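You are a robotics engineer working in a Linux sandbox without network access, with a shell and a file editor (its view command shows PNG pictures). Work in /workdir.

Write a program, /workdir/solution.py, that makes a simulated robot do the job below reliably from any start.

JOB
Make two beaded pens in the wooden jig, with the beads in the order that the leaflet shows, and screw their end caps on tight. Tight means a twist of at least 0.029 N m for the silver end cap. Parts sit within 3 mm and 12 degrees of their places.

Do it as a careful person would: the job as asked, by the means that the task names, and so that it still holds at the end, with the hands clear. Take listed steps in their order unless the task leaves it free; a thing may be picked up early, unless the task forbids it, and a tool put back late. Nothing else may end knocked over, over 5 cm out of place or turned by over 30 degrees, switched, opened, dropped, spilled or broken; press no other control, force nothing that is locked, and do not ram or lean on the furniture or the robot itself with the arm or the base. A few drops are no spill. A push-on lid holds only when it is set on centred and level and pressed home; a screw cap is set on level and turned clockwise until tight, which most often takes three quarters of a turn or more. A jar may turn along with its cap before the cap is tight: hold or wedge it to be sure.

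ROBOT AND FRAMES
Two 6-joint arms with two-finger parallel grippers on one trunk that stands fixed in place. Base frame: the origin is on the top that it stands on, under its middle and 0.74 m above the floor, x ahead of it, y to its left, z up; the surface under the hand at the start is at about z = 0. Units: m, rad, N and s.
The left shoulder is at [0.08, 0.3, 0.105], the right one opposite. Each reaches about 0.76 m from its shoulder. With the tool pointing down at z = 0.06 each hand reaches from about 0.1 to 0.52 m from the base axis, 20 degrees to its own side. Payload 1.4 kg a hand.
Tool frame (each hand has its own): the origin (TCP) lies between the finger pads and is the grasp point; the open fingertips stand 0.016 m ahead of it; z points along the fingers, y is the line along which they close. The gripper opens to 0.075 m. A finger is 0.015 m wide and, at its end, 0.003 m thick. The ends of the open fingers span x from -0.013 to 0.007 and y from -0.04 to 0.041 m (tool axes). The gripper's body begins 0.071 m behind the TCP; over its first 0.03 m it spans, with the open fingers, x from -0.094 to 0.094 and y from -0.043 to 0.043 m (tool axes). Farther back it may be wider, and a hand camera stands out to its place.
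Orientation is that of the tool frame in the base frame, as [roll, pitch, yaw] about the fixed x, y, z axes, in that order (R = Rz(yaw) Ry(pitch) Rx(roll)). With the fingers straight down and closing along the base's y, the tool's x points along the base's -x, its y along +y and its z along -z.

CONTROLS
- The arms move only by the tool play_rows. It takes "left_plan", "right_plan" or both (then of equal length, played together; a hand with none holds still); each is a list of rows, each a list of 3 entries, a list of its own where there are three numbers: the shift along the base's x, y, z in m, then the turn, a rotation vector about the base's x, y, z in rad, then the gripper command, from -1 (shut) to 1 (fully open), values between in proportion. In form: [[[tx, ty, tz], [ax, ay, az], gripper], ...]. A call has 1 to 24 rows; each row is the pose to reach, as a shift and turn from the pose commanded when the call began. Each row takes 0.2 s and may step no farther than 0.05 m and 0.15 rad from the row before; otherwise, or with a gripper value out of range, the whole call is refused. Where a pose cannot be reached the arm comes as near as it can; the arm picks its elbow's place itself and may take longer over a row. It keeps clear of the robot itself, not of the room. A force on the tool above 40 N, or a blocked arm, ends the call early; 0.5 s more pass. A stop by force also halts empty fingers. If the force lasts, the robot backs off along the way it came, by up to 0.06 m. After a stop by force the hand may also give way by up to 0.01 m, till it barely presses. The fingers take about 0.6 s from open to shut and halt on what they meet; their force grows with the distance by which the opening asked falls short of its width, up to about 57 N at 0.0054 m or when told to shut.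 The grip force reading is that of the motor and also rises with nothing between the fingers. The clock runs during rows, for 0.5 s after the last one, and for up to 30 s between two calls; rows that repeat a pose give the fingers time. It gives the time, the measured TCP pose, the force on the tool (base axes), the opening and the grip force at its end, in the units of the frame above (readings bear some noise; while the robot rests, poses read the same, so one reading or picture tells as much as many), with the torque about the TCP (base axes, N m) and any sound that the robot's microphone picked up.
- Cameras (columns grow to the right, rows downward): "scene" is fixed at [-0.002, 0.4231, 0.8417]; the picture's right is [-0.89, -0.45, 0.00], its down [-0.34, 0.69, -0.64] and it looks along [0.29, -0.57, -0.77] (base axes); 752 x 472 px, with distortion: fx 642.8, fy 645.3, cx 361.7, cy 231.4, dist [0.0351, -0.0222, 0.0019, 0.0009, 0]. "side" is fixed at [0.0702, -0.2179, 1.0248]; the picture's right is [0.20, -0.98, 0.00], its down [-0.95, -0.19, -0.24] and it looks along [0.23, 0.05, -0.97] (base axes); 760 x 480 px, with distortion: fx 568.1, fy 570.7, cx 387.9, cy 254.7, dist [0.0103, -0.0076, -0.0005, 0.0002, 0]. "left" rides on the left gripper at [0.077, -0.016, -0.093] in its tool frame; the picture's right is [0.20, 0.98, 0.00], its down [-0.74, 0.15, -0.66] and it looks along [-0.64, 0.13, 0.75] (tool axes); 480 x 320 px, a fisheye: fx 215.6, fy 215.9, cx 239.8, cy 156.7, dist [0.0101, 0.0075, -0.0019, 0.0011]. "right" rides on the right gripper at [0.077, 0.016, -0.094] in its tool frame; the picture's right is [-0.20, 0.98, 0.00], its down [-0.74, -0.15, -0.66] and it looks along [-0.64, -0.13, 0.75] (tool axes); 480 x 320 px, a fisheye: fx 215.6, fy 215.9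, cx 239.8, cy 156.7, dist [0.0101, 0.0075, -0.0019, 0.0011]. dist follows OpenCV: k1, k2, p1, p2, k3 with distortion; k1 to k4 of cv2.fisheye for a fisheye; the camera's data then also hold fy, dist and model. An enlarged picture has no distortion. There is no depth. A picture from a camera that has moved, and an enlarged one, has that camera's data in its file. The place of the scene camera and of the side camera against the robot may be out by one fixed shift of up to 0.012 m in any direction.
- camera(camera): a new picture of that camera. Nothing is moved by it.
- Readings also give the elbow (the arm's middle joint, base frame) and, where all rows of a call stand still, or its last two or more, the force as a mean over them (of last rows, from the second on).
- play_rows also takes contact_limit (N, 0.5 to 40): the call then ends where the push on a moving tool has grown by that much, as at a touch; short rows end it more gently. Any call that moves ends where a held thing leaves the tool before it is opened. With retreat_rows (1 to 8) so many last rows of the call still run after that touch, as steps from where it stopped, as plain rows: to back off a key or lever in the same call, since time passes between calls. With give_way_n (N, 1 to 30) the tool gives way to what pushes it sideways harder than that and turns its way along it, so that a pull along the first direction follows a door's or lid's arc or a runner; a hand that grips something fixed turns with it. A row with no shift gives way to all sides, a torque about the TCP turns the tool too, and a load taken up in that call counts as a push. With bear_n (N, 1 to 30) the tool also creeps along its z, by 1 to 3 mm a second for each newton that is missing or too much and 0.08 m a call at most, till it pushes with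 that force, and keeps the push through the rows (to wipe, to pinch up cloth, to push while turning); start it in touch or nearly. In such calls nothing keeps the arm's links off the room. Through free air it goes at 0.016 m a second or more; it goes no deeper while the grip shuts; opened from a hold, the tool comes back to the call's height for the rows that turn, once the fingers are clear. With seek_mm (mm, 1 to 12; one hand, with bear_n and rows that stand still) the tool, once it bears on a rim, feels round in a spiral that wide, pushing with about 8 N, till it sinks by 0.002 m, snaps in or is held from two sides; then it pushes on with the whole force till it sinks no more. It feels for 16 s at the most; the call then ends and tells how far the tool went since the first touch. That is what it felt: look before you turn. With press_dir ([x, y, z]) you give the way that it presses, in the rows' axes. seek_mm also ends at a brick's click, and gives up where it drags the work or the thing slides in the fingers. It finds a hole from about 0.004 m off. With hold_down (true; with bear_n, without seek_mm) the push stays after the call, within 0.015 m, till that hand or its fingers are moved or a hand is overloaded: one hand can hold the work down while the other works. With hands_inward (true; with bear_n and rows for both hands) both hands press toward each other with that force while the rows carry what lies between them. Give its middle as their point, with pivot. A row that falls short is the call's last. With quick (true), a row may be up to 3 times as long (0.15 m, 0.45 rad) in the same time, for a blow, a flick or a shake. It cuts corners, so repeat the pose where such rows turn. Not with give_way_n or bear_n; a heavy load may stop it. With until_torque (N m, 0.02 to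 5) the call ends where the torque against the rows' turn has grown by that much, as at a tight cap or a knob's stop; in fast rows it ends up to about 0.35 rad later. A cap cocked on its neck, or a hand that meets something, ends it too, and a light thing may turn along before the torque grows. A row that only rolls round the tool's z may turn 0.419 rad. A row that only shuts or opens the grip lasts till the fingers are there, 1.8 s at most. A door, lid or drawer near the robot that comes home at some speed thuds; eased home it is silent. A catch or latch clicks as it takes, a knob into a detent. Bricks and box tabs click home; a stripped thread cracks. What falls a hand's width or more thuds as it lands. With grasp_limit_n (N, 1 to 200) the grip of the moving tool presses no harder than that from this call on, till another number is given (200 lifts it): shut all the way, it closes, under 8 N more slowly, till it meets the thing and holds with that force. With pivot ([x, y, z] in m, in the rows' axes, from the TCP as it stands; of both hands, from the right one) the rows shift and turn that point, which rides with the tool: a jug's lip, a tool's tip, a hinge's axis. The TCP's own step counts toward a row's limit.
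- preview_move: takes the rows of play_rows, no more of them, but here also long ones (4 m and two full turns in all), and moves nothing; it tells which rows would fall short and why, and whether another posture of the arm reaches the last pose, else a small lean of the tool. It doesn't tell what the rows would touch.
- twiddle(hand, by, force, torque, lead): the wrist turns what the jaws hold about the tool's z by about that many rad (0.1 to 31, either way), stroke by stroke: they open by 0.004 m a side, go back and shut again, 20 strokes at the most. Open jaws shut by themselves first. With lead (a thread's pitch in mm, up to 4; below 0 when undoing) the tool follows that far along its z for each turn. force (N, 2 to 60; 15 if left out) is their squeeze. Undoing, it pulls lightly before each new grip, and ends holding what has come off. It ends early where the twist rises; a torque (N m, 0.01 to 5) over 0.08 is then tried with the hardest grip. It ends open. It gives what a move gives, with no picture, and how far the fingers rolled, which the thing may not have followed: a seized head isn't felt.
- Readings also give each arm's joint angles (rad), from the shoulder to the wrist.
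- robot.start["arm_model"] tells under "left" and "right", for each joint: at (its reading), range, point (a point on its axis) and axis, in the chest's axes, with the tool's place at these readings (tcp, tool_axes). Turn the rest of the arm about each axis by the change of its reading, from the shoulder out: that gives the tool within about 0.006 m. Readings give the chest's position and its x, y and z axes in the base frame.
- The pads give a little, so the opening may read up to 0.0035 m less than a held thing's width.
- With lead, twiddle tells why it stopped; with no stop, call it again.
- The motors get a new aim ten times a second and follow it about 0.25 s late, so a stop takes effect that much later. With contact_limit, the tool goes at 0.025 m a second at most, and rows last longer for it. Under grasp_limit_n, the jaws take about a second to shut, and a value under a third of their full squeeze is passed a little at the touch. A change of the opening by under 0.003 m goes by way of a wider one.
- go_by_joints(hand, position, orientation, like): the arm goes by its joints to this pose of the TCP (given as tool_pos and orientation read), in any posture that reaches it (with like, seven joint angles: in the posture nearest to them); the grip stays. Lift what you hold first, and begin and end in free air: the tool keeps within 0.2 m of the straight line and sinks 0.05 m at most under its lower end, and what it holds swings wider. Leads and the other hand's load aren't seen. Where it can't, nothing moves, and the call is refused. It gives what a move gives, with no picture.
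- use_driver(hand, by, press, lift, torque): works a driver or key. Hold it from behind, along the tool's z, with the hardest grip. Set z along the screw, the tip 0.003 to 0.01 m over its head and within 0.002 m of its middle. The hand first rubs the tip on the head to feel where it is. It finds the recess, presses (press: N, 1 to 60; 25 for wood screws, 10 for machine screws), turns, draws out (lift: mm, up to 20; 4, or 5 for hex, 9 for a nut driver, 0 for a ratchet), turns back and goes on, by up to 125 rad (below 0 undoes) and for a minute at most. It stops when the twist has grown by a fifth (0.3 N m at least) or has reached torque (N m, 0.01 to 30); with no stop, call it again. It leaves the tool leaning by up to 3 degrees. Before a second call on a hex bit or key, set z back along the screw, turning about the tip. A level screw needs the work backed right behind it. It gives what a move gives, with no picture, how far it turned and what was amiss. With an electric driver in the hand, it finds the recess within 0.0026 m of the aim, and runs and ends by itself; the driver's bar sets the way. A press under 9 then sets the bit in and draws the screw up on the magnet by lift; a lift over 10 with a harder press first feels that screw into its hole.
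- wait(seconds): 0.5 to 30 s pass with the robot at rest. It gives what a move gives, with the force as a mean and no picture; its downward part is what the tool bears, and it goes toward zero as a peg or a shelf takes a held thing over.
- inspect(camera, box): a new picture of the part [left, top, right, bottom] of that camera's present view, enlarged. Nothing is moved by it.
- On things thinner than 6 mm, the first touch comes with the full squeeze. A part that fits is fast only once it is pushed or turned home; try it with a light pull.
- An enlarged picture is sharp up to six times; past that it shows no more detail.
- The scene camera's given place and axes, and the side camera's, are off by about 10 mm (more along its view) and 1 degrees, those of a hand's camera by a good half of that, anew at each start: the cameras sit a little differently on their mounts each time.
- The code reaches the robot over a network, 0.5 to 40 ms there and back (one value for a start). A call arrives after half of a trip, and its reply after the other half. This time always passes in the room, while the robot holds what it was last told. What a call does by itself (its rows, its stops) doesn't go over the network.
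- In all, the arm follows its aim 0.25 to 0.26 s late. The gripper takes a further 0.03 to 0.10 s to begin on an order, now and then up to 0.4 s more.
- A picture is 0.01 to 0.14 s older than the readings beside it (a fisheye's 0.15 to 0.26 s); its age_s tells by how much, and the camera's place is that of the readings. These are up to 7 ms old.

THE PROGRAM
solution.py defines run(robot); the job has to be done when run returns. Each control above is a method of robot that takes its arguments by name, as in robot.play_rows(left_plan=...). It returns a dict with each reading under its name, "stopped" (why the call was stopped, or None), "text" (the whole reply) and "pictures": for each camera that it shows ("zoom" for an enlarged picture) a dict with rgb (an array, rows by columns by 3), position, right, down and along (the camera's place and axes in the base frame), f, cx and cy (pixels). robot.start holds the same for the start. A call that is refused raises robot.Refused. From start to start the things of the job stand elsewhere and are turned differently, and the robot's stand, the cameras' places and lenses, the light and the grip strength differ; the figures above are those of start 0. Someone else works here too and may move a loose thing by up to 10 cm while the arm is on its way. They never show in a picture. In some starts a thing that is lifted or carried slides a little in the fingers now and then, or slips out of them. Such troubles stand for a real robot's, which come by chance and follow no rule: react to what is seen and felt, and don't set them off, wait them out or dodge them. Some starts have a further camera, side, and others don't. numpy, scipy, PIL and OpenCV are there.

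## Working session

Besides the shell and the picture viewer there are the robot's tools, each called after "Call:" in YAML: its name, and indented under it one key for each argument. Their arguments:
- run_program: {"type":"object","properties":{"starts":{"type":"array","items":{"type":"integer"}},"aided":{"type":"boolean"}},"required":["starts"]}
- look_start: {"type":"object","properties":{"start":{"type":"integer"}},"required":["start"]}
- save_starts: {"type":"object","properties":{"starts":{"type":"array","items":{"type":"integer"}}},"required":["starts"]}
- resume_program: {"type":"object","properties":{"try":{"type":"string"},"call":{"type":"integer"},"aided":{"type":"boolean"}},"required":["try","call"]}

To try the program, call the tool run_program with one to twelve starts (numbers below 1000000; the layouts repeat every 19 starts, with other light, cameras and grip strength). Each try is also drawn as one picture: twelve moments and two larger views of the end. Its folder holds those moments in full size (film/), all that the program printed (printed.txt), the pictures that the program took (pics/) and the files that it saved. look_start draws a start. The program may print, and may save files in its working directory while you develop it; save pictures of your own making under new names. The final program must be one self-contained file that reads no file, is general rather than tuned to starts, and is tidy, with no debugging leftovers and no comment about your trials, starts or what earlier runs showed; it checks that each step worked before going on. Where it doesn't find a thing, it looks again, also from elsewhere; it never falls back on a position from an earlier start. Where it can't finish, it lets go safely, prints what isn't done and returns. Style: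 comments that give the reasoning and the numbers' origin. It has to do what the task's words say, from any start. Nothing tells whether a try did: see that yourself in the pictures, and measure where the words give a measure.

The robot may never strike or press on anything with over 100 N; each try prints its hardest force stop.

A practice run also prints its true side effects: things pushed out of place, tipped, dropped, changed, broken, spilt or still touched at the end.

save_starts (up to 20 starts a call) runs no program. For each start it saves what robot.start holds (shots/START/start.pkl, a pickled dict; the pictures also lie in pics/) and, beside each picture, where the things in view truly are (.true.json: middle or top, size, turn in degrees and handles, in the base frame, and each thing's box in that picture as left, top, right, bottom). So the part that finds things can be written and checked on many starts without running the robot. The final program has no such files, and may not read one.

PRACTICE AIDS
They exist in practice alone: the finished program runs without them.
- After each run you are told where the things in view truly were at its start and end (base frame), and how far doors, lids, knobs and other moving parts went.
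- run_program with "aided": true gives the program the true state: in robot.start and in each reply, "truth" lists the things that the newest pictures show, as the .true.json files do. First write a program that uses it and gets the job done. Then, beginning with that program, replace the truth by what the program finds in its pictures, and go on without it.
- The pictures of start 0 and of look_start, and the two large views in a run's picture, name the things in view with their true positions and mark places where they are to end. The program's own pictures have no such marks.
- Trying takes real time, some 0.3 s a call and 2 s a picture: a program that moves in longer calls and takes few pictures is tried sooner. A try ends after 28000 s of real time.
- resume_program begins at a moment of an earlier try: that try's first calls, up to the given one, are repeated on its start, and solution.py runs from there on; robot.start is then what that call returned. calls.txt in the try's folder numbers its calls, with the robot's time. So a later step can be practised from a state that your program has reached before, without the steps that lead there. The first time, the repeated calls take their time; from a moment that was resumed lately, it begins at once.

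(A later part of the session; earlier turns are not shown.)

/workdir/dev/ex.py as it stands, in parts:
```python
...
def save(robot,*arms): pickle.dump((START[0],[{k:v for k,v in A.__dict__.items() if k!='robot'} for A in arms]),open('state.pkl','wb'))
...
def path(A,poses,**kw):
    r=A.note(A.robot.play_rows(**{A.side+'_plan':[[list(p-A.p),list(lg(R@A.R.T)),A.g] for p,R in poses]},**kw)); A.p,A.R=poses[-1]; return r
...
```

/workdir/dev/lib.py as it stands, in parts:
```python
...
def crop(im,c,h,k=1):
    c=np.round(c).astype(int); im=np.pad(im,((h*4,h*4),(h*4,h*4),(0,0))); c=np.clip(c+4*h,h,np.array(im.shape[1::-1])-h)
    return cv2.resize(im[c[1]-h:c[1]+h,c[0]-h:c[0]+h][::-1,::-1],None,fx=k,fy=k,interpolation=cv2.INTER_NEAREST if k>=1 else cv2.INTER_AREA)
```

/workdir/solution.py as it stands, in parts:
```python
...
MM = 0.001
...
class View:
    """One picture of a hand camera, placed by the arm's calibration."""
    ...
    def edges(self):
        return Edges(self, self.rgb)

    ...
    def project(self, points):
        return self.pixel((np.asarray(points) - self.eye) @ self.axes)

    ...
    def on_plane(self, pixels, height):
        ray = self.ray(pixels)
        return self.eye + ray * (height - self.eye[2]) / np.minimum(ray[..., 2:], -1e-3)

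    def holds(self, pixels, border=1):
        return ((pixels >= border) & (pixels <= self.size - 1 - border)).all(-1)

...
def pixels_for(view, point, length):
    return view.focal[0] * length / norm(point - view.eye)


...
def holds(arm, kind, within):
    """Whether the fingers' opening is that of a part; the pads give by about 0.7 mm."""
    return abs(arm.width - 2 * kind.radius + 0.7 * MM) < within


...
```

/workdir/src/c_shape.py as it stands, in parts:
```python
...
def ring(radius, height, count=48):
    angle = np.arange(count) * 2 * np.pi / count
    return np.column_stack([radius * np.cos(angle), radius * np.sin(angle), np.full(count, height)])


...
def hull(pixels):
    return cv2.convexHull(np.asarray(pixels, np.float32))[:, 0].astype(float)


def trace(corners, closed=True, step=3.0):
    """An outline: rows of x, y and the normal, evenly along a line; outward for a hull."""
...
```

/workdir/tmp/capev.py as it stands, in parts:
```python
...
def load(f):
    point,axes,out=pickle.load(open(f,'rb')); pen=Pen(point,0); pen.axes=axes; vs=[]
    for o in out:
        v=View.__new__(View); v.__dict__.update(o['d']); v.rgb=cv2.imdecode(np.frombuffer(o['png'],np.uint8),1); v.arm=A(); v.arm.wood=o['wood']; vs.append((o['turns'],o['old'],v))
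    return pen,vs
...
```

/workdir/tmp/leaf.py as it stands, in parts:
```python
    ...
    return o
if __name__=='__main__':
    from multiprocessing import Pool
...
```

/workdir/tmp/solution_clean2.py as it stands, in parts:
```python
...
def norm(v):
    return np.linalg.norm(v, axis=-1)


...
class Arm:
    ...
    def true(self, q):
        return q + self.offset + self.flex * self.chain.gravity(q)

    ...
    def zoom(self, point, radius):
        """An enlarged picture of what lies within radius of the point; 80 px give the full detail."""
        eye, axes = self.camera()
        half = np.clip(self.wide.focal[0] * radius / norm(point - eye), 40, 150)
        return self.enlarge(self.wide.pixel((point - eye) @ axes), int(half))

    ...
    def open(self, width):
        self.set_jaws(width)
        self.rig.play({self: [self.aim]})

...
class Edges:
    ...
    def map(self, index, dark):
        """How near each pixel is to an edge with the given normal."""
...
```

View /workdir/tmp/m.png

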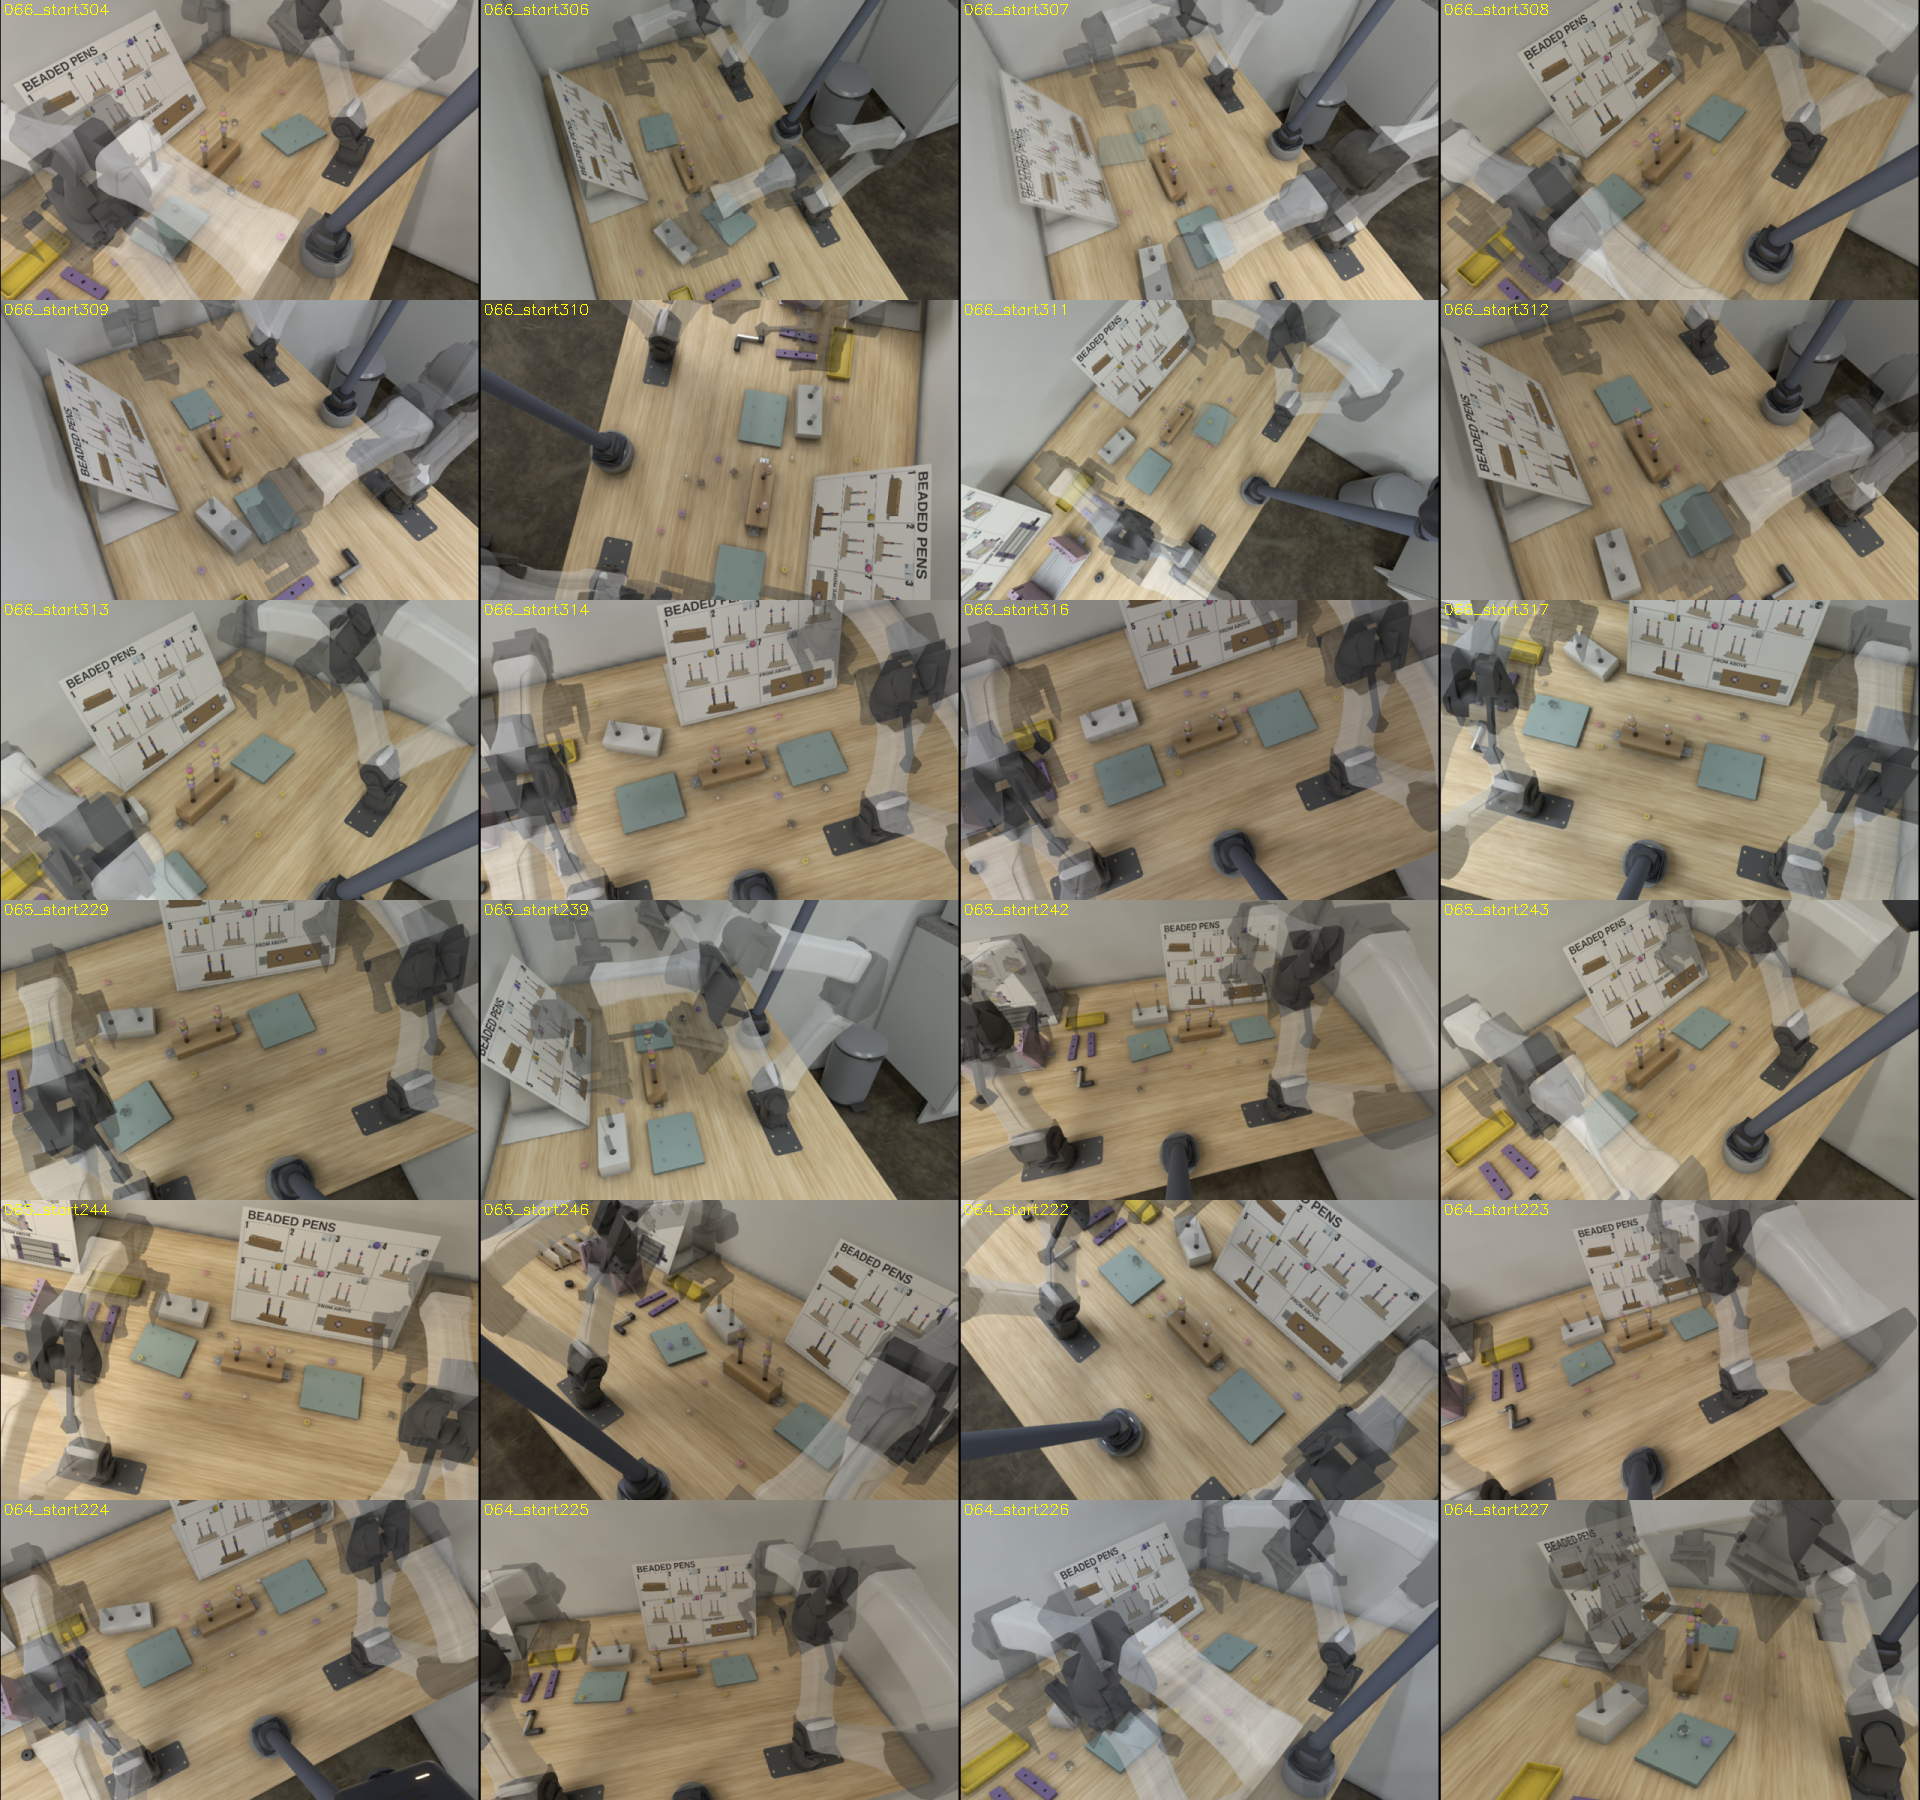

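```bash
cd /workdir && python3 - <<'E'
import json,glob,numpy as np
for s in range(19):
    T={}
    for f in sorted(glob.glob(f'shots/{s}/pics/*.true.json')):
        for t in json.load(open(f))['things']:
            T[(t['name'],tuple(t['centre']))]=t
    boards=[t for t in T.values() if 'board' in t['name']]
    print(s,[(b['centre'],b['size'],b['yaw']) for b in boards])
    for t in T.values():
        if ('bead' in t['name'] or 'cap' in t['name']) and 'board' not in t['name'] and t['foot_top_z'][0]>0.002:
            print('     ',t['name'],t['centre'],t['tilt'],t['foot_top_z'],[np.round((np.array(t['centre'])-b['centre'])*1000) for b in boards if np.linalg.norm(np.array(t['centre'])-b['centre'])<0.09])
E
python3 - <<'E'
from PIL import Image
a=Image.open('/workdir/runs/066_start307/pics/478_zoom.png').convert('RGB'); print(a.size)
b=Image.open('/workdir/shots/11/pics/000_scene.png').convert('RGB').crop((200,170,360,470)).resize((480,900),Image.LANCZOS)
c=Image.open('/workdir/shots/1/pics/000_scene.png').convert('RGB').crop((380,100,520,220)).resize((700,600),Image.LANCZOS)
m=Image.new('RGB',(1800,900));m.paste(a.resize((600,600)),(0,0));m.paste(b,(600,0));m.paste(c,(1090,0));m.save('/workdir/tmp/m.png')
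E
```

```text
0 []
      yellow drum bead [0.272, -0.29, 0.017] 0 [0.01, 0.024] []
      silver end cap [0.322, 0.072, 0.017] 0 [0.01, 0.023] []
1 [([0.257, 0.273, 0.008], [0.14, 0.11, 0.016], -77.0), ([0.355, -0.14, 0.008], [0.14, 0.11, 0.016], -90.0)]
      black daisy bead [0.271, 0.288, 0.019] 0 [0.01, 0.028] [array([14., 15., 11.])]
2 [([0.315, 0.21, 0.008], [0.14, 0.11, 0.016], -73.0), ([0.412, -0.183, 0.008], [0.14, 0.11, 0.016], -96.0)]
      yellow drum bead [0.326, 0.191, 0.017] 0 [0.01, 0.024] [array([ 11., -19.,   9.])]
3 [([0.358, -0.266, 0.008], [0.14, 0.11, 0.016], -90.0)]
      black daisy bead [0.35, -0.234, 0.019] 0 [0.01, 0.028] [array([-8., 32., 11.])]
      silver end cap [0.386, -0.253, 0.017] 0 [0.01, 0.023] [array([28., 13.,  9.])]
4 [([0.305, -0.29, 0.008], [0.14, 0.11, 0.016], -90.0)]
      silver end cap [0.322, 0.159, 0.017] 0 [0.01, 0.023] []
5 [([0.355, -0.24, 0.008], [0.14, 0.11, 0.016], -90.0)]
6 [([0.355, -0.24, 0.008], [0.14, 0.11, 0.016], -90.0)]
7 [([0.355, 0.16, 0.008], [0.14, 0.11, 0.016], -90.0)]
      yellow drum bead [0.277, -0.122, 0.017] 0 [0.01, 0.024] []
8 [([0.355, -0.24, 0.008], [0.14, 0.11, 0.016], -90.0)]
9 [([0.355, -0.24, 0.008], [0.14, 0.11, 0.016], -90.0)]
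      purple round bead [0.327, 0.182, 0.018] 0 [0.01, 0.025] []
10 []
11 [([0.305, 0.31, 0.008], [0.14, 0.11, 0.016], -90.0), ([0.305, -0.09, 0.008], [0.14, 0.11, 0.016], -90.0)]
12 []
13 [([0.273, 0.306, 0.008], [0.14, 0.11, 0.016], -90.0)]
      black daisy bead [0.307, 0.326, 0.019] 0 [0.01, 0.028] [array([34., 20., 11.])]
14 [([0.355, -0.34, 0.008], [0.14, 0.11, 0.016], -90.0)]
      yellow drum bead [0.354, 0.058, 0.017] 0 [0.01, 0.024] []
15 [([0.321, -0.242, 0.008], [0.14, 0.11, 0.016], -90.0)]
16 [([0.373, 0.242, 0.008], [0.14, 0.11, 0.016], -98.0), ([0.355, -0.19, 0.008], [0.14, 0.11, 0.016], -90.0)]
      yellow drum bead [0.336, 0.29, 0.017] 0 [0.01, 0.024] [array([-37.,  48.,   9.])]
17 [([0.355, -0.24, 0.008], [0.14, 0.11, 0.016], -90.0)]
18 [([0.338, 0.297, 0.008], [0.14, 0.11, 0.016], -108.0), ([0.355, -0.14, 0.008], [0.14, 0.11, 0.016], -90.0)]
      purple round bead [0.308, 0.292, 0.018] 0 [0.01, 0.025] [array([-30.,  -5.,  10.])]
      black daisy bead [0.348, 0.277, 0.019] 0 [0.01, 0.028] [array([ 10., -20.,  11.])]
(480, 480)
```

View /workdir/tmp/m.png

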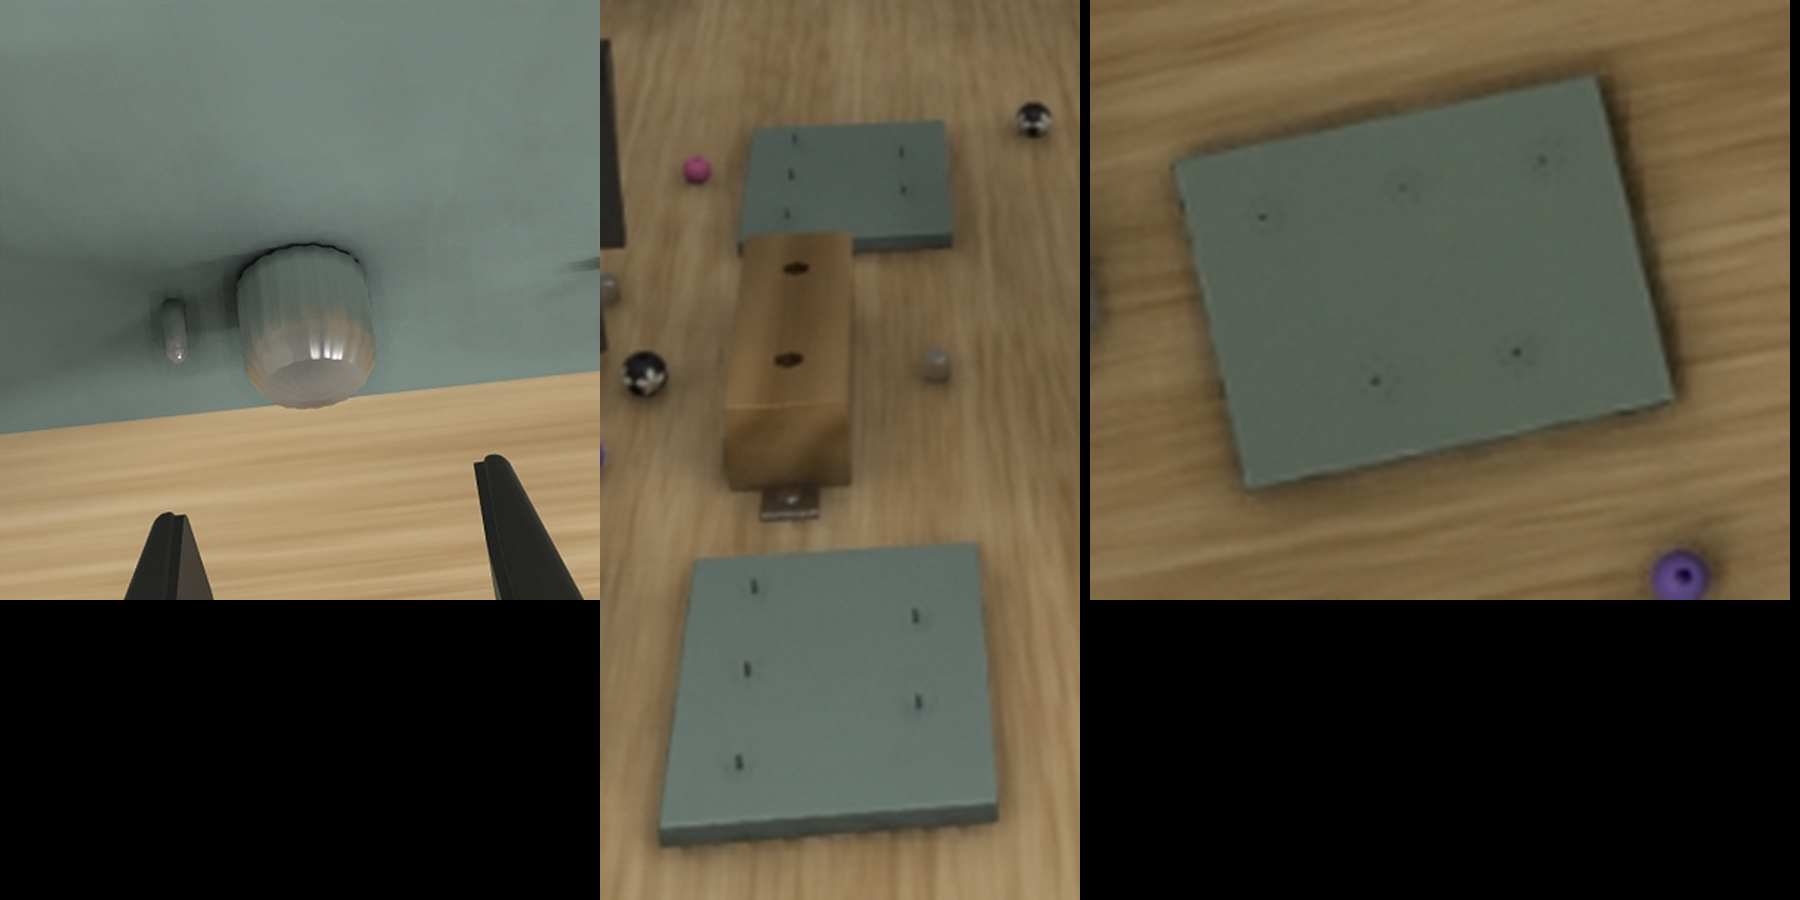

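```bash
cd /workdir && cat src/d_calib.py | sed -n 1,75p; cat runs/066_start307/pics/478_zoom.json; cat dev/tail.txt; cat dev/mk.sh; cat tmp/g.py; sed -n 95,135p src/b_arm.py
```

```text
# ---------------------------------------------------------------- calibration

BOARD_TOP = 10 * MM
Sighting = namedtuple("Sighting", "view direction spread")      # in the camera's axes; spread in rad


def wood_colour(views):
    """The table's colour as this camera renders it: the median of all brownish pixels."""
    logs = np.concatenate([view.logs[:150:3, 60:-60:3].reshape(-1, 3) for view in views])
    brown = (logs[:, 0] > 0.03) & (logs[:, 0] - logs[:, 1] > 0.3) & (logs[:, 1] > -0.7)
    return np.median(logs[brown], 0)


def like(tint, colour, spread):
    """How near each pixel's colour is to the given one, from 0 to 1."""
    return np.exp(-0.5 * ((tint[..., 0] - colour[0]) ** 2 + (tint[..., 1] - colour[1]) ** 2) / spread ** 2)


def bare(tint):
    """Pixels that show the table or a bead board."""
    red, blue, light = np.moveaxis(tint, -1, 0)
    wood = (np.abs(red + 0.5 * blue) < 0.06) & (blue > -0.14) & (blue < 0.12)
    return (wood | (like(tint, BOARD, 0.07) > 0.5) & (red < -0.21)) & (light > -1.0)


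def share_of(tint, colour):
    """How much of each pixel is of a strong colour, whatever dull colour it is blended with."""
    red, blue = tint[..., 0], tint[..., 1]
    along = (red * colour[0] + blue * colour[1]) / (colour[0] ** 2 + colour[1] ** 2)
    across = (red * colour[1] - blue * colour[0]) / np.hypot(*colour)
    return along * (np.abs(across) < 0.1 + 0.16 * along) * (tint[..., 2] > -1.9)


def coloured_beads(view, kind):
    """Pixels of the round patches of a bead's colour and size that have the table round them."""
    tint = view.tint()
    share, table = share_of(tint, kind.colour), bare(tint)
    count, labels, stats, centres = cv2.connectedComponentsWithStats((share > 0.5).astype(np.uint8))
    found = []
    for label in range(1, count):
        if stats[label, 4] < 12 or not view.holds(centres[label], stats[label, 2:4].max() / 2 + 2):
            continue
        patch = np.zeros_like(labels, np.uint8)
        cv2.fillConvexPoly(patch, hull(np.argwhere(labels == label)[:, ::-1]).astype(int), 1)
        pixels = np.argwhere(patch)[:, ::-1]
        centre = pixels.mean(0)
        expected = hull(view.project(view.on_plane(centre, kind.height / 2) + kind.body))
        thin, long = np.sqrt(np.linalg.eigvalsh(np.cov(pixels.T)))
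        round_it = cv2.dilate(patch, np.ones((11, 11))) > cv2.dilate(patch, np.ones((5, 5)))
        if 0.55 < len(pixels) / (cv2.contourArea(expected.astype(np.float32)) + 1e-6) < 1.7 and long < 1.45 * thin \
                and share[labels == label].max() > 0.78 and table[round_it].mean() > 0.4:
            found.append(centre)
    return found


def fingertip(view, side, reach):
    """Where the corner of a finger's pad shows in its own hand's camera: first by its dark shape, then by its edges."""
    corner = view.project(view.tcp + view.tool @ on_finger(PAD_CORNER, side, view.width))
    cover = finger_covers(view, view.tcp, view.tool, view.width, [side])[0] - corner
    value = cv2.blur(view.rgb.max(2), (3, 3)).astype(float)
    inside = cv2.fillConvexPoly(np.zeros((81, 81)), np.round(cover + 40).astype(int), 1)
    rim = (inside - cv2.GaussianBlur(inside, (0, 0), 6)) * (np.hypot(*np.mgrid[-40:41, -40:41]) < 36)
    rim /= np.where(rim > 0, rim[rim > 0].sum(), -rim[rim < 0].sum())
    finger, table = np.percentile(value, [3, 60])
    score = cv2.filter2D(np.clip(1.5 - 2 * (value - finger) / (table - finger), 0, 1), -1, rim)
    start = view.grid[np.unravel_index(np.argmax(score * (norm(view.grid - corner) < reach)), score.shape)]
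    outline = trace(cover + start, step=1.5)
    return view.edges.fit(outline[norm(outline[:, :2] - start) < 40], start, 5, swing=0.1, dark=True)


def robust_fit(misses, start, centre, spread, slack, rounds):
    """Gauss-Newton with Cauchy's weights on pairs of misses, each value held near its centre by its spread."""
    x = start.copy()
{"position": [0.2652, -0.2573, 0.0909], "right": [0.0095, 0.9903, 0.1381], "down": [0.3031, -0.1345, 0.9434], "along": [0.9529, 0.0329, -0.3015], "f": 1196.4, "cx": 250.8, "cy": 533.4, "age_s": 0.188}

# ================= dev harness
import sys, os, pickle, io, traceback, time
sys.path.insert(0, '/workdir/dev')
from rec import Rec, read
ROB = [None]; NFIT = [0]; LOGF = [None]
def log(*a):
    def f(x):
        if isinstance(x, np.ndarray): return '[' + ' '.join('%.1f' % (v * 1000) for v in x.ravel()) + ']'
        if isinstance(x, (float, np.floating)): return '%.3g' % x
        return str(x)
    r = ROB[0]; line = '%d/%ds f%d ' % (r.n + r.base, r.t, NFIT[0]) + ' '.join(map(f, a)) if r else ' '.join(map(f, a))
    if LOGF[0]: LOGF[0].write(line + '\n'); LOGF[0].flush()
    else: print(line)
class Pk(pickle.Pickler):
    def persistent_id(s, o):
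        if isinstance(o, Rec): return 'ROB'
        if o is UP: return 'UP'
        if isinstance(o, (type, Kind)):
            for k, v in globals().items():
                if v is o and (isinstance(o, Kind) or o.__module__ == Job.__module__): return k
class Up(pickle.Unpickler):
    def persistent_load(s, k): return ROB[0] if k == 'ROB' else globals()[k]
View.__getstate__ = lambda s: {k: v for k, v in s.__dict__.items() if k not in ('edges', 'logs')}
def checkpoint(job):
    if ROB[0].robot:
        with open('ck%04d.pkl' % (ROB[0].n + ROB[0].base), 'wb') as f: Pk(f).dump(job)
_fit = Edges.fit
import weakref, resource
_init = Edges.__init__
def init(s, view, image): _init(s, view, image); s.ref = weakref.ref(view)
Edges.__init__ = init
Pen.balked = None
FITS = []
def fit(s, outline, anchor, reach, *a, **k):
    f = _fit(s, outline, anchor, reach, *a, **k); v = s.ref()
    if v is None: return f
    if getattr(v, 'num', None) is None: v.num = NFIT[0]; NFIT[0] += 1; v.over = v.rgb.copy()
    if len(outline) and (reach < 12 or not getattr(v, 'twice', 0)) and not globals().get('QUIET'):
        z = ((outline[:, :2] - anchor) @ [1, 1j]) * f.scale * np.exp(1j * f.turn); p = np.round(np.c_[z.real, z.imag] + f.pixel).astype(int)
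        p = p[v.holds(p)]; v.over[p[:, 1], p[:, 0]] = (0, 255, 0) if f.share > 0.4 else (255, 0, 0)
        cv2.imwrite(FITDIR + '/%03d.jpg' % v.num, v.over[::-1, ::-1, ::-1], [1, 92])
    return f
View.__getstate__ = lambda s: {k: v for k, v in s.__dict__.items() if k not in ('edges', 'logs', 'over', 'num')}
Edges.fit = fit
_next = Job.next_step
def next_step(s):
    if s.scene.holes: checkpoint(s)
    st = _next(s)
    if st: log('STEP', st[0].__name__, *[getattr(x, 'name', x) for x in st[1] if not isinstance(x, (Pen, Grip))])
    return st
Job.next_step = next_step
def run(robot, ck=None):
    global FITDIR
    ck = ck or CK; FITDIR = 'fit' if not isinstance(robot, Rec) else '/workdir/tmp/fit'; os.makedirs(FITDIR, exist_ok=True)
    ROB[0] = robot if isinstance(robot, Rec) else Rec(robot); ROB[0].t = 0
    if ROB[0].robot: LOGF[0] = open('log.txt', 'w')
    ROB[0].base = int(ck[-8:-4]) - ROB[0].n if ck else 0
    try:
        job = Up(open('/workdir/runs/' + ck, 'rb')).load() if ck else Job(ROB[0])
        ROB[0].job = job
        (DEV if 'DEV' in globals() else Job.do)(job)
    except SystemExit: pass
    except BaseException:
        log(traceback.format_exc()[-1500:])
    log('END', resource.getrusage(resource.RUSAGE_SELF).ru_maxrss // 1024, 'MB')
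#!/bin/bash
# dev build: mk.sh [checkpoint] [extra file]
cd /workdir; (cat src/*.py dev/tail.txt; echo "CK='$1'"; [ -n "$2" ] && cat $2) > solution.py; python3 -m py_compile solution.py
import re,glob,sys,numpy as np
sys.path[:0]=['/workdir']
import solution as S
K={'purple':S.PURPLE,'daisy':S.DAISY,'yellow':S.YELLOW,'pink':S.PINK,'end':S.CAP}
def arrs(l): return [np.array(list(map(float,a.split()))) for a in re.findall(r'\[([-\d\. ]+)\]',l)]
for d in sorted(glob.glob('runs/%s*'%sys.argv[1])):
    print(d); cur=None
    for l in open(d+'/log.txt'):
        w=l.split()
        if len(w)<3: continue
        if w[2]=='STEP' and w[3]=='fetch_part': cur=dict(k=w[4])
        if cur is None: continue
        if w[2]=='pick': cur.update(side=w[-5],tilt=float(w[-2]),yaw=float(w[-3]))
        if w[2]=='seen': cur['seen']=arrs(l)[0]
        if w[2]=='down': cur['down']=arrs(l)[0]
        if w[2]=='width': cur['w']=float(w[3])*1000
        if w[2]=='rod' and 'w' in cur:
            k=K[cur['k']]; R=S.attitude(0,cur['tilt']); pad=S.pad_point(R,k.height/2,k.radius)*1000
            c=arrs(l)[1]+R.T@S.UP*k.height*500; e=R@(c-pad); h=S.heading(cur['yaw'])
            print('%-6s %-5s t%.2f seen fwd %5.1f z %5.1f | down fwd %4.1f z %4.1f | w-2r %4.1f | held: fwd %5.1f side %4.1f up %5.1f'%(cur['k'],cur['side'],cur['tilt'],cur['seen']@h,cur['seen'][2],cur['down']@h,cur['down'][2],cur['w']-k.radius*2000,*e)); cur=None
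class Arm:
    """One arm. Postures named q are the motors' readings less their play; `true` corrects them."""

    def __init__(self, rig, side):
        self.rig, self.side = rig, side
        start = rig.robot.start
        self.chain = Chain(start, side)
        self.q = self.chain.rest
        self.note(start)
        self.aim, self.jaws = self.q, 1.0
        p, R = self.chain.pose(self.q)
        picture = start["pictures"][side]
        axes = np.column_stack([picture["right"], picture["down"], picture["along"]])
        self.mount = R.T @ (np.array(picture["position"]) - p), turn(turn_of(R.T @ axes))
        self.correct(np.zeros(24))
        self.wide = View(self, picture)
        self.lag = np.array([-FRICTION, FRICTION])
        self.wood = None        # the table's colour to this camera
        self.clear = None       # the pixels of its wide picture that the open hand leaves free
        self.grip = None
        self.barred = []        # postures that it could not get to, or saw too little from

    def correct(self, errors):
        """Take on the joints' offsets and flex under gravity, and the shift and turn of camera and base."""
        self.errors, self.offset, self.flex = errors, errors[:6], errors[6:12]
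        self.lens, self.lens_axes = self.mount[0] + errors[12:15], turn(errors[15:18]) @ self.mount[1]
        self.model = self.chain.moved(errors[18:21], errors[21:])

    def note(self, reply):
        """Fuse the joint angles (rounded to 1 mrad) with the pose (0.1 mm and 0.8 mrad of noise)."""
        q = np.array(reply[self.side + "_joint angles"])[Chain.JOINTS]
        p, R, J = self.chain.jacobian(q)
        read = Rotation.from_euler("xyz", reply[self.side + "_orientation"]).as_matrix()
        weight = 1 / np.repeat([0.1 * MM, 0.0008], 3)
        miss = np.r_[reply[self.side + "_tool_pos"] - p, turn_of(read @ R.T)] * weight
        self.motors = q + np.linalg.lstsq(np.r_[J * weight[:, None], np.eye(6) / 0.00035],
                                          np.r_[miss, np.zeros(6)], rcond=None)[0]
        self.q = np.clip(self.q, self.motors - PLAY, self.motors + PLAY)
        self.width = reply[self.side + "_gripper_width"]

    def true(self, q):
```

```bash
cd /workdir && cat > tmp/bp.py <<'E'
import glob,cv2,numpy as np,json,pickle
from multiprocessing import Pool
def one(d):
    out=[]
    for f in sorted(glob.glob(d+'/pics/*zoom.png')):
        j=json.load(open(f[:-4]+'.json'))
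        if j['position'][2]>0.2 or j['along'][2]>-0.2: continue
        im=cv2.imread(f,cv2.IMREAD_REDUCED_COLOR_4).astype(np.float32)+4
        b,g,r=cv2.split(im); m=(np.log(r/g)<-0.02)&(np.log(b/g)<0.15)&(g>35)&(np.log(r/g)-np.log(b/g)<-0.03)
        h=m.shape[0]; c=m[h//5:-h//5,h//5:-h//5].mean()
        if c>0.35: out.append((f,float(c),j['position'][2]))
    return out
if __name__=='__main__':
    ds=[d for d in sorted(glob.glob('runs/0[4-6]*')) if d[5:8]>='045']
    with Pool(4) as p: r=sum(p.map(one,ds),[])
    pickle.dump(r,open('tmp/bp.pkl','wb')); print(len(ds),len(r))
    ims=[]
    for k,(f,c,z) in enumerate(r[-96:]):
        im=cv2.resize(cv2.imread(f),(160,160),interpolation=cv2.INTER_AREA); cv2.putText(im,f[5:8]+' '+f.split('start')[1].replace('/pics/',':')[:-9],(2,12),0,0.4,(0,255,255),1); ims.append(im)
    ims+=[ims[0]*0]*(-len(ims)%12); cv2.imwrite('tmp/m.png',np.vstack([np.hstack(ims[i:i+12]) for i in range(0,len(ims),12)]))
E
time python3 tmp/bp.py
```

```text
103 81
real	0m15.024s
user	0m17.835s
sys	0m1.104s
```

View /workdir/tmp/m.png

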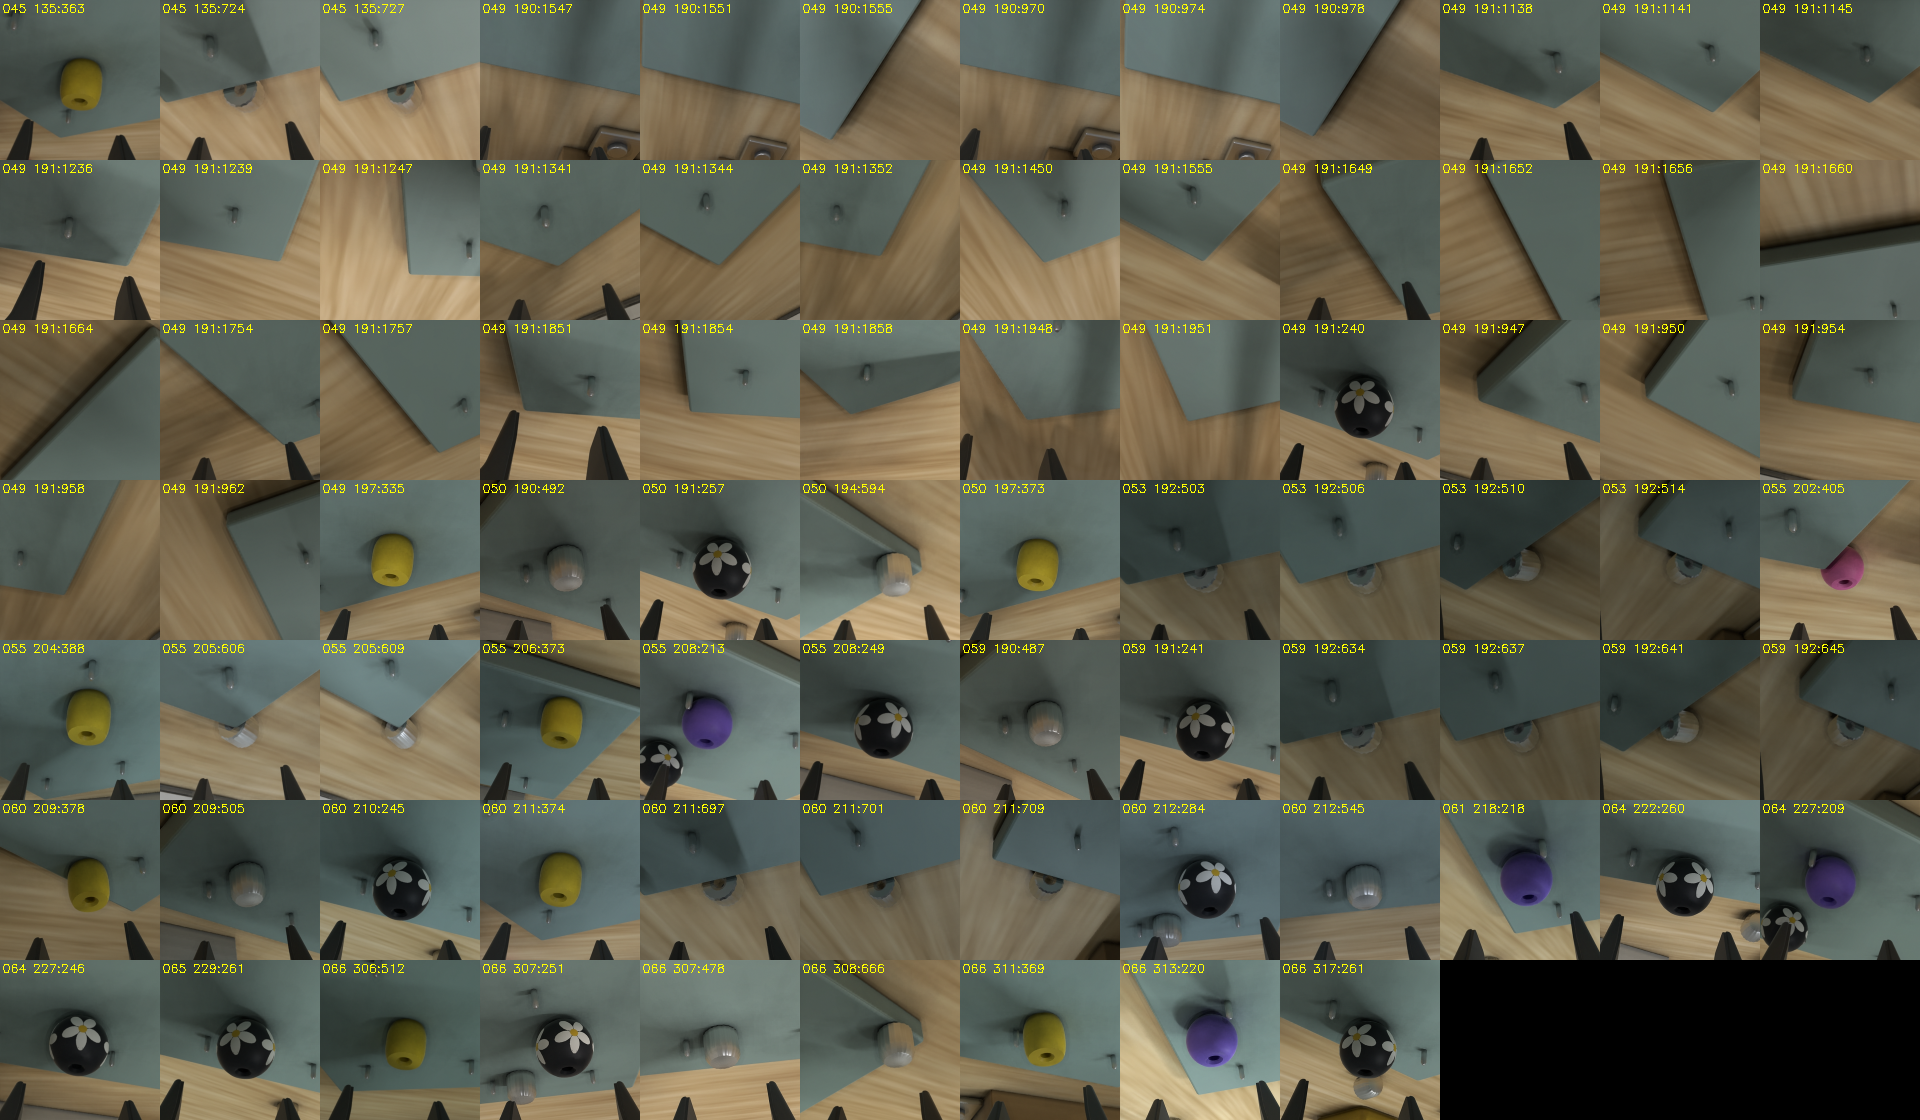

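```bash
cd /workdir && sed -n 168,200p src/c_shape.py && sed -n 75,170p src/d_calib.py | grep -n "class Part" -A32 && cat > tmp/pin.py <<'E'
import sys,pickle,json,cv2,numpy as np,time
sys.path[:0]=['/workdir']
from solution import *
class A: q=0;width=0
def mk(f):
    j=json.load(open(f[:-4]+'.json')); j['rgb']=cv2.imread(f)[...,::-1]
    a=A(); a.pose=lambda q:(0,0); a.camera=lambda q:(np.array(j['position']),np.column_stack([j['right'],j['down'],j['along']]))
    return View(a,j)
def pinshape(r=1.0,h=6.0):
    return np.concatenate([ring(a*MM,z*MM,16) for a,z in ((r,0),(r,h-r),(0.7*r,h-0.3*r),(0.05,h))])
PIN=pinshape()
def one(f):
    v=mk(f); foot=v.on_plane(np.array([240.,215]),0.012); im=(255*(v.rgb/255.)**0.7).astype(np.uint8).copy(); res=[]
    for off in np.r_[ring(17*MM,0,10),[[0,0,0]]]:
        o=trace(hull(v.project(foot+off+PIN)),step=2)
        fit=v.edges.fit(o,v.project(foot+off),pixels_for(v,foot,7*MM),0.1)
        p=np.round((o[:,:2]-v.project(foot+off))*fit.scale+fit.pixel).astype(int); p=p[v.holds(p)]
        if fit.share>0.3:
            for x in p: cv2.circle(im,tuple(map(int,x)),1,(0,255,0) if fit.share>0.5 else (255,0,0),-1)
            cv2.putText(im,'%.0f'%(fit.share*100),tuple(map(int,fit.pixel+[8,-8])),0,0.9,(255,255,0),2)
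    return cv2.resize(im[...,::-1],(240,240),interpolation=cv2.INTER_AREA)
if __name__=='__main__':
    from multiprocessing import Pool
    r=pickle.load(open('tmp/bp.pkl','rb')); r=[x for k,x in enumerate(r) if k in(0,9,12,27,29,32) or k>=38 and not 43<=k<=46 and not 56<=k<=59 and not 64<=k<=66]
    with Pool(4) as p: ims=p.map(one,[x[0] for x in r])
    ims+=[ims[0]*0]*(-len(ims)%8); cv2.imwrite('tmp/m.png',np.vstack([np.hstack(ims[i:i+8]) for i in range(0,len(ims),8)]))
E
time python3 tmp/pin.py
```

```text
        outline = outline[((outline[:, :2] >= 3) & (outline[:, :2] <= self.size - 4)).all(1)]
        if len(outline) < 8 or len(self.points) < 8:
            return Fit(anchor, 1.0, 0.0, 0.0)
        spot, normal = (outline[:, :2] - anchor) @ [1, 1j], outline[:, 2:] @ [1, 1j]
        extent, reach = np.abs(spot).max(), int(reach)

        def placed(shift, warp):
            rows = np.c_[spot * np.exp(warp) + shift, normal * np.exp(1j * warp.imag)]
            return rows.view(float) + np.r_[anchor, 0, 0]

        def tried(limit):
            return np.linspace(-limit, limit, 1 + 2 * int(limit * extent / 3 + 0.7)) * (limit * extent > 0.9)

        lure = 1 - 0.12 * (np.hypot(*np.mgrid[-reach:reach + 1, -reach:reach + 1]) / reach) ** 2
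        best = -1
        for option in (tried(grow)[:, None] + 1j * tried(swing)).ravel():
            votes = self.votes(placed(0, option)[::1 + len(spot) // 150], reach, dark) * lure
            if votes.max() > best:
                y, x = np.unravel_index(votes.argmax(), votes.shape)
                best, warp, shift = votes.max(), option, x - reach + 1j * (y - reach)
        firmness = np.diag([0.05, 0.05, 1 / (grow + 1e-5) ** 2, 1 / (swing + 1e-5) ** 2])
        for slack in (2.0, 1.5, 1.0, 0.8, 0.8):
            now = placed(shift, warp)
            gap, weight = self.nearest(now, dark)
            weight = weight / (1 + (gap / slack) ** 2)
            lever = spot * np.conj(normal)
            J = np.c_[now[:, 2:], lever.real, -lever.imag]
            step = np.linalg.solve(J.T * weight @ J + firmness,
                                   J.T @ (weight * gap) - firmness @ [0, 0, warp.real, warp.imag])
            shift, warp = shift + step[0] + 1j * step[1], warp + step[2] + 1j * step[3]
        gap, weight = self.nearest(placed(shift, warp), dark)
        return Fit(anchor + [shift.real, shift.imag], np.exp(warp.real), warp.imag,
                   np.mean(weight * np.exp(-(gap / 1.5) ** 2)))
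57:class Part:
58-    """A bead or cap as far as it is known."""
59-
60-    def __init__(self, kind, centre, sightings=(), axis=UP):
61-        self.kind, self.centre, self.sightings = kind, centre, list(sightings)
62-        self.axis, self.floor = axis, None
63-        self.examined = False   # whether its axis has been made sure of
64-        self.failed = []        # attitudes in which a hand did not get it
65-
66-    def rest(self):
67-        """How high its middle is above what it rests on."""
68-        return -(self.kind.body @ frame_about(self.axis)[2]).min()
69-
70-    def points(self):
71-        return self.centre + self.kind.body[::5] @ frame_about(self.axis).T
72-
73-    def expected_height(self):
74-        """The height of its middle, and how far that may be off."""
75-        if self.floor is None:
76-            return self.kind.height / 2 + BOARD_TOP / 3, 5 * MM
77-        return self.floor + self.kind.height / 2, 0.5 * MM
78-
79-
80-def gather(kind, sightings, radius):
81-    """Group sightings by where their rays come down: the fullest group first, one sighting a view."""
82-    parts, height = [], kind.height / 2 + BOARD_TOP / 3
83-    while len(sightings) > 1:
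84-        eyes = np.array([s.view.eye for s in sightings])
85-        rays = np.array([s.view.axes @ s.direction for s in sightings])
86-        spots = eyes + rays * ((height - eyes[:, 2]) / rays[:, 2])[:, None]
87-        apart = norm(np.cross(spots[:, None] - eyes, rays))
88-        weight = np.exp(-(apart / radius) ** 2)
89-        best = weight.sum(1).argmax()
real	0m3.633s
user	0m5.202s
sys	0m0.759s
```

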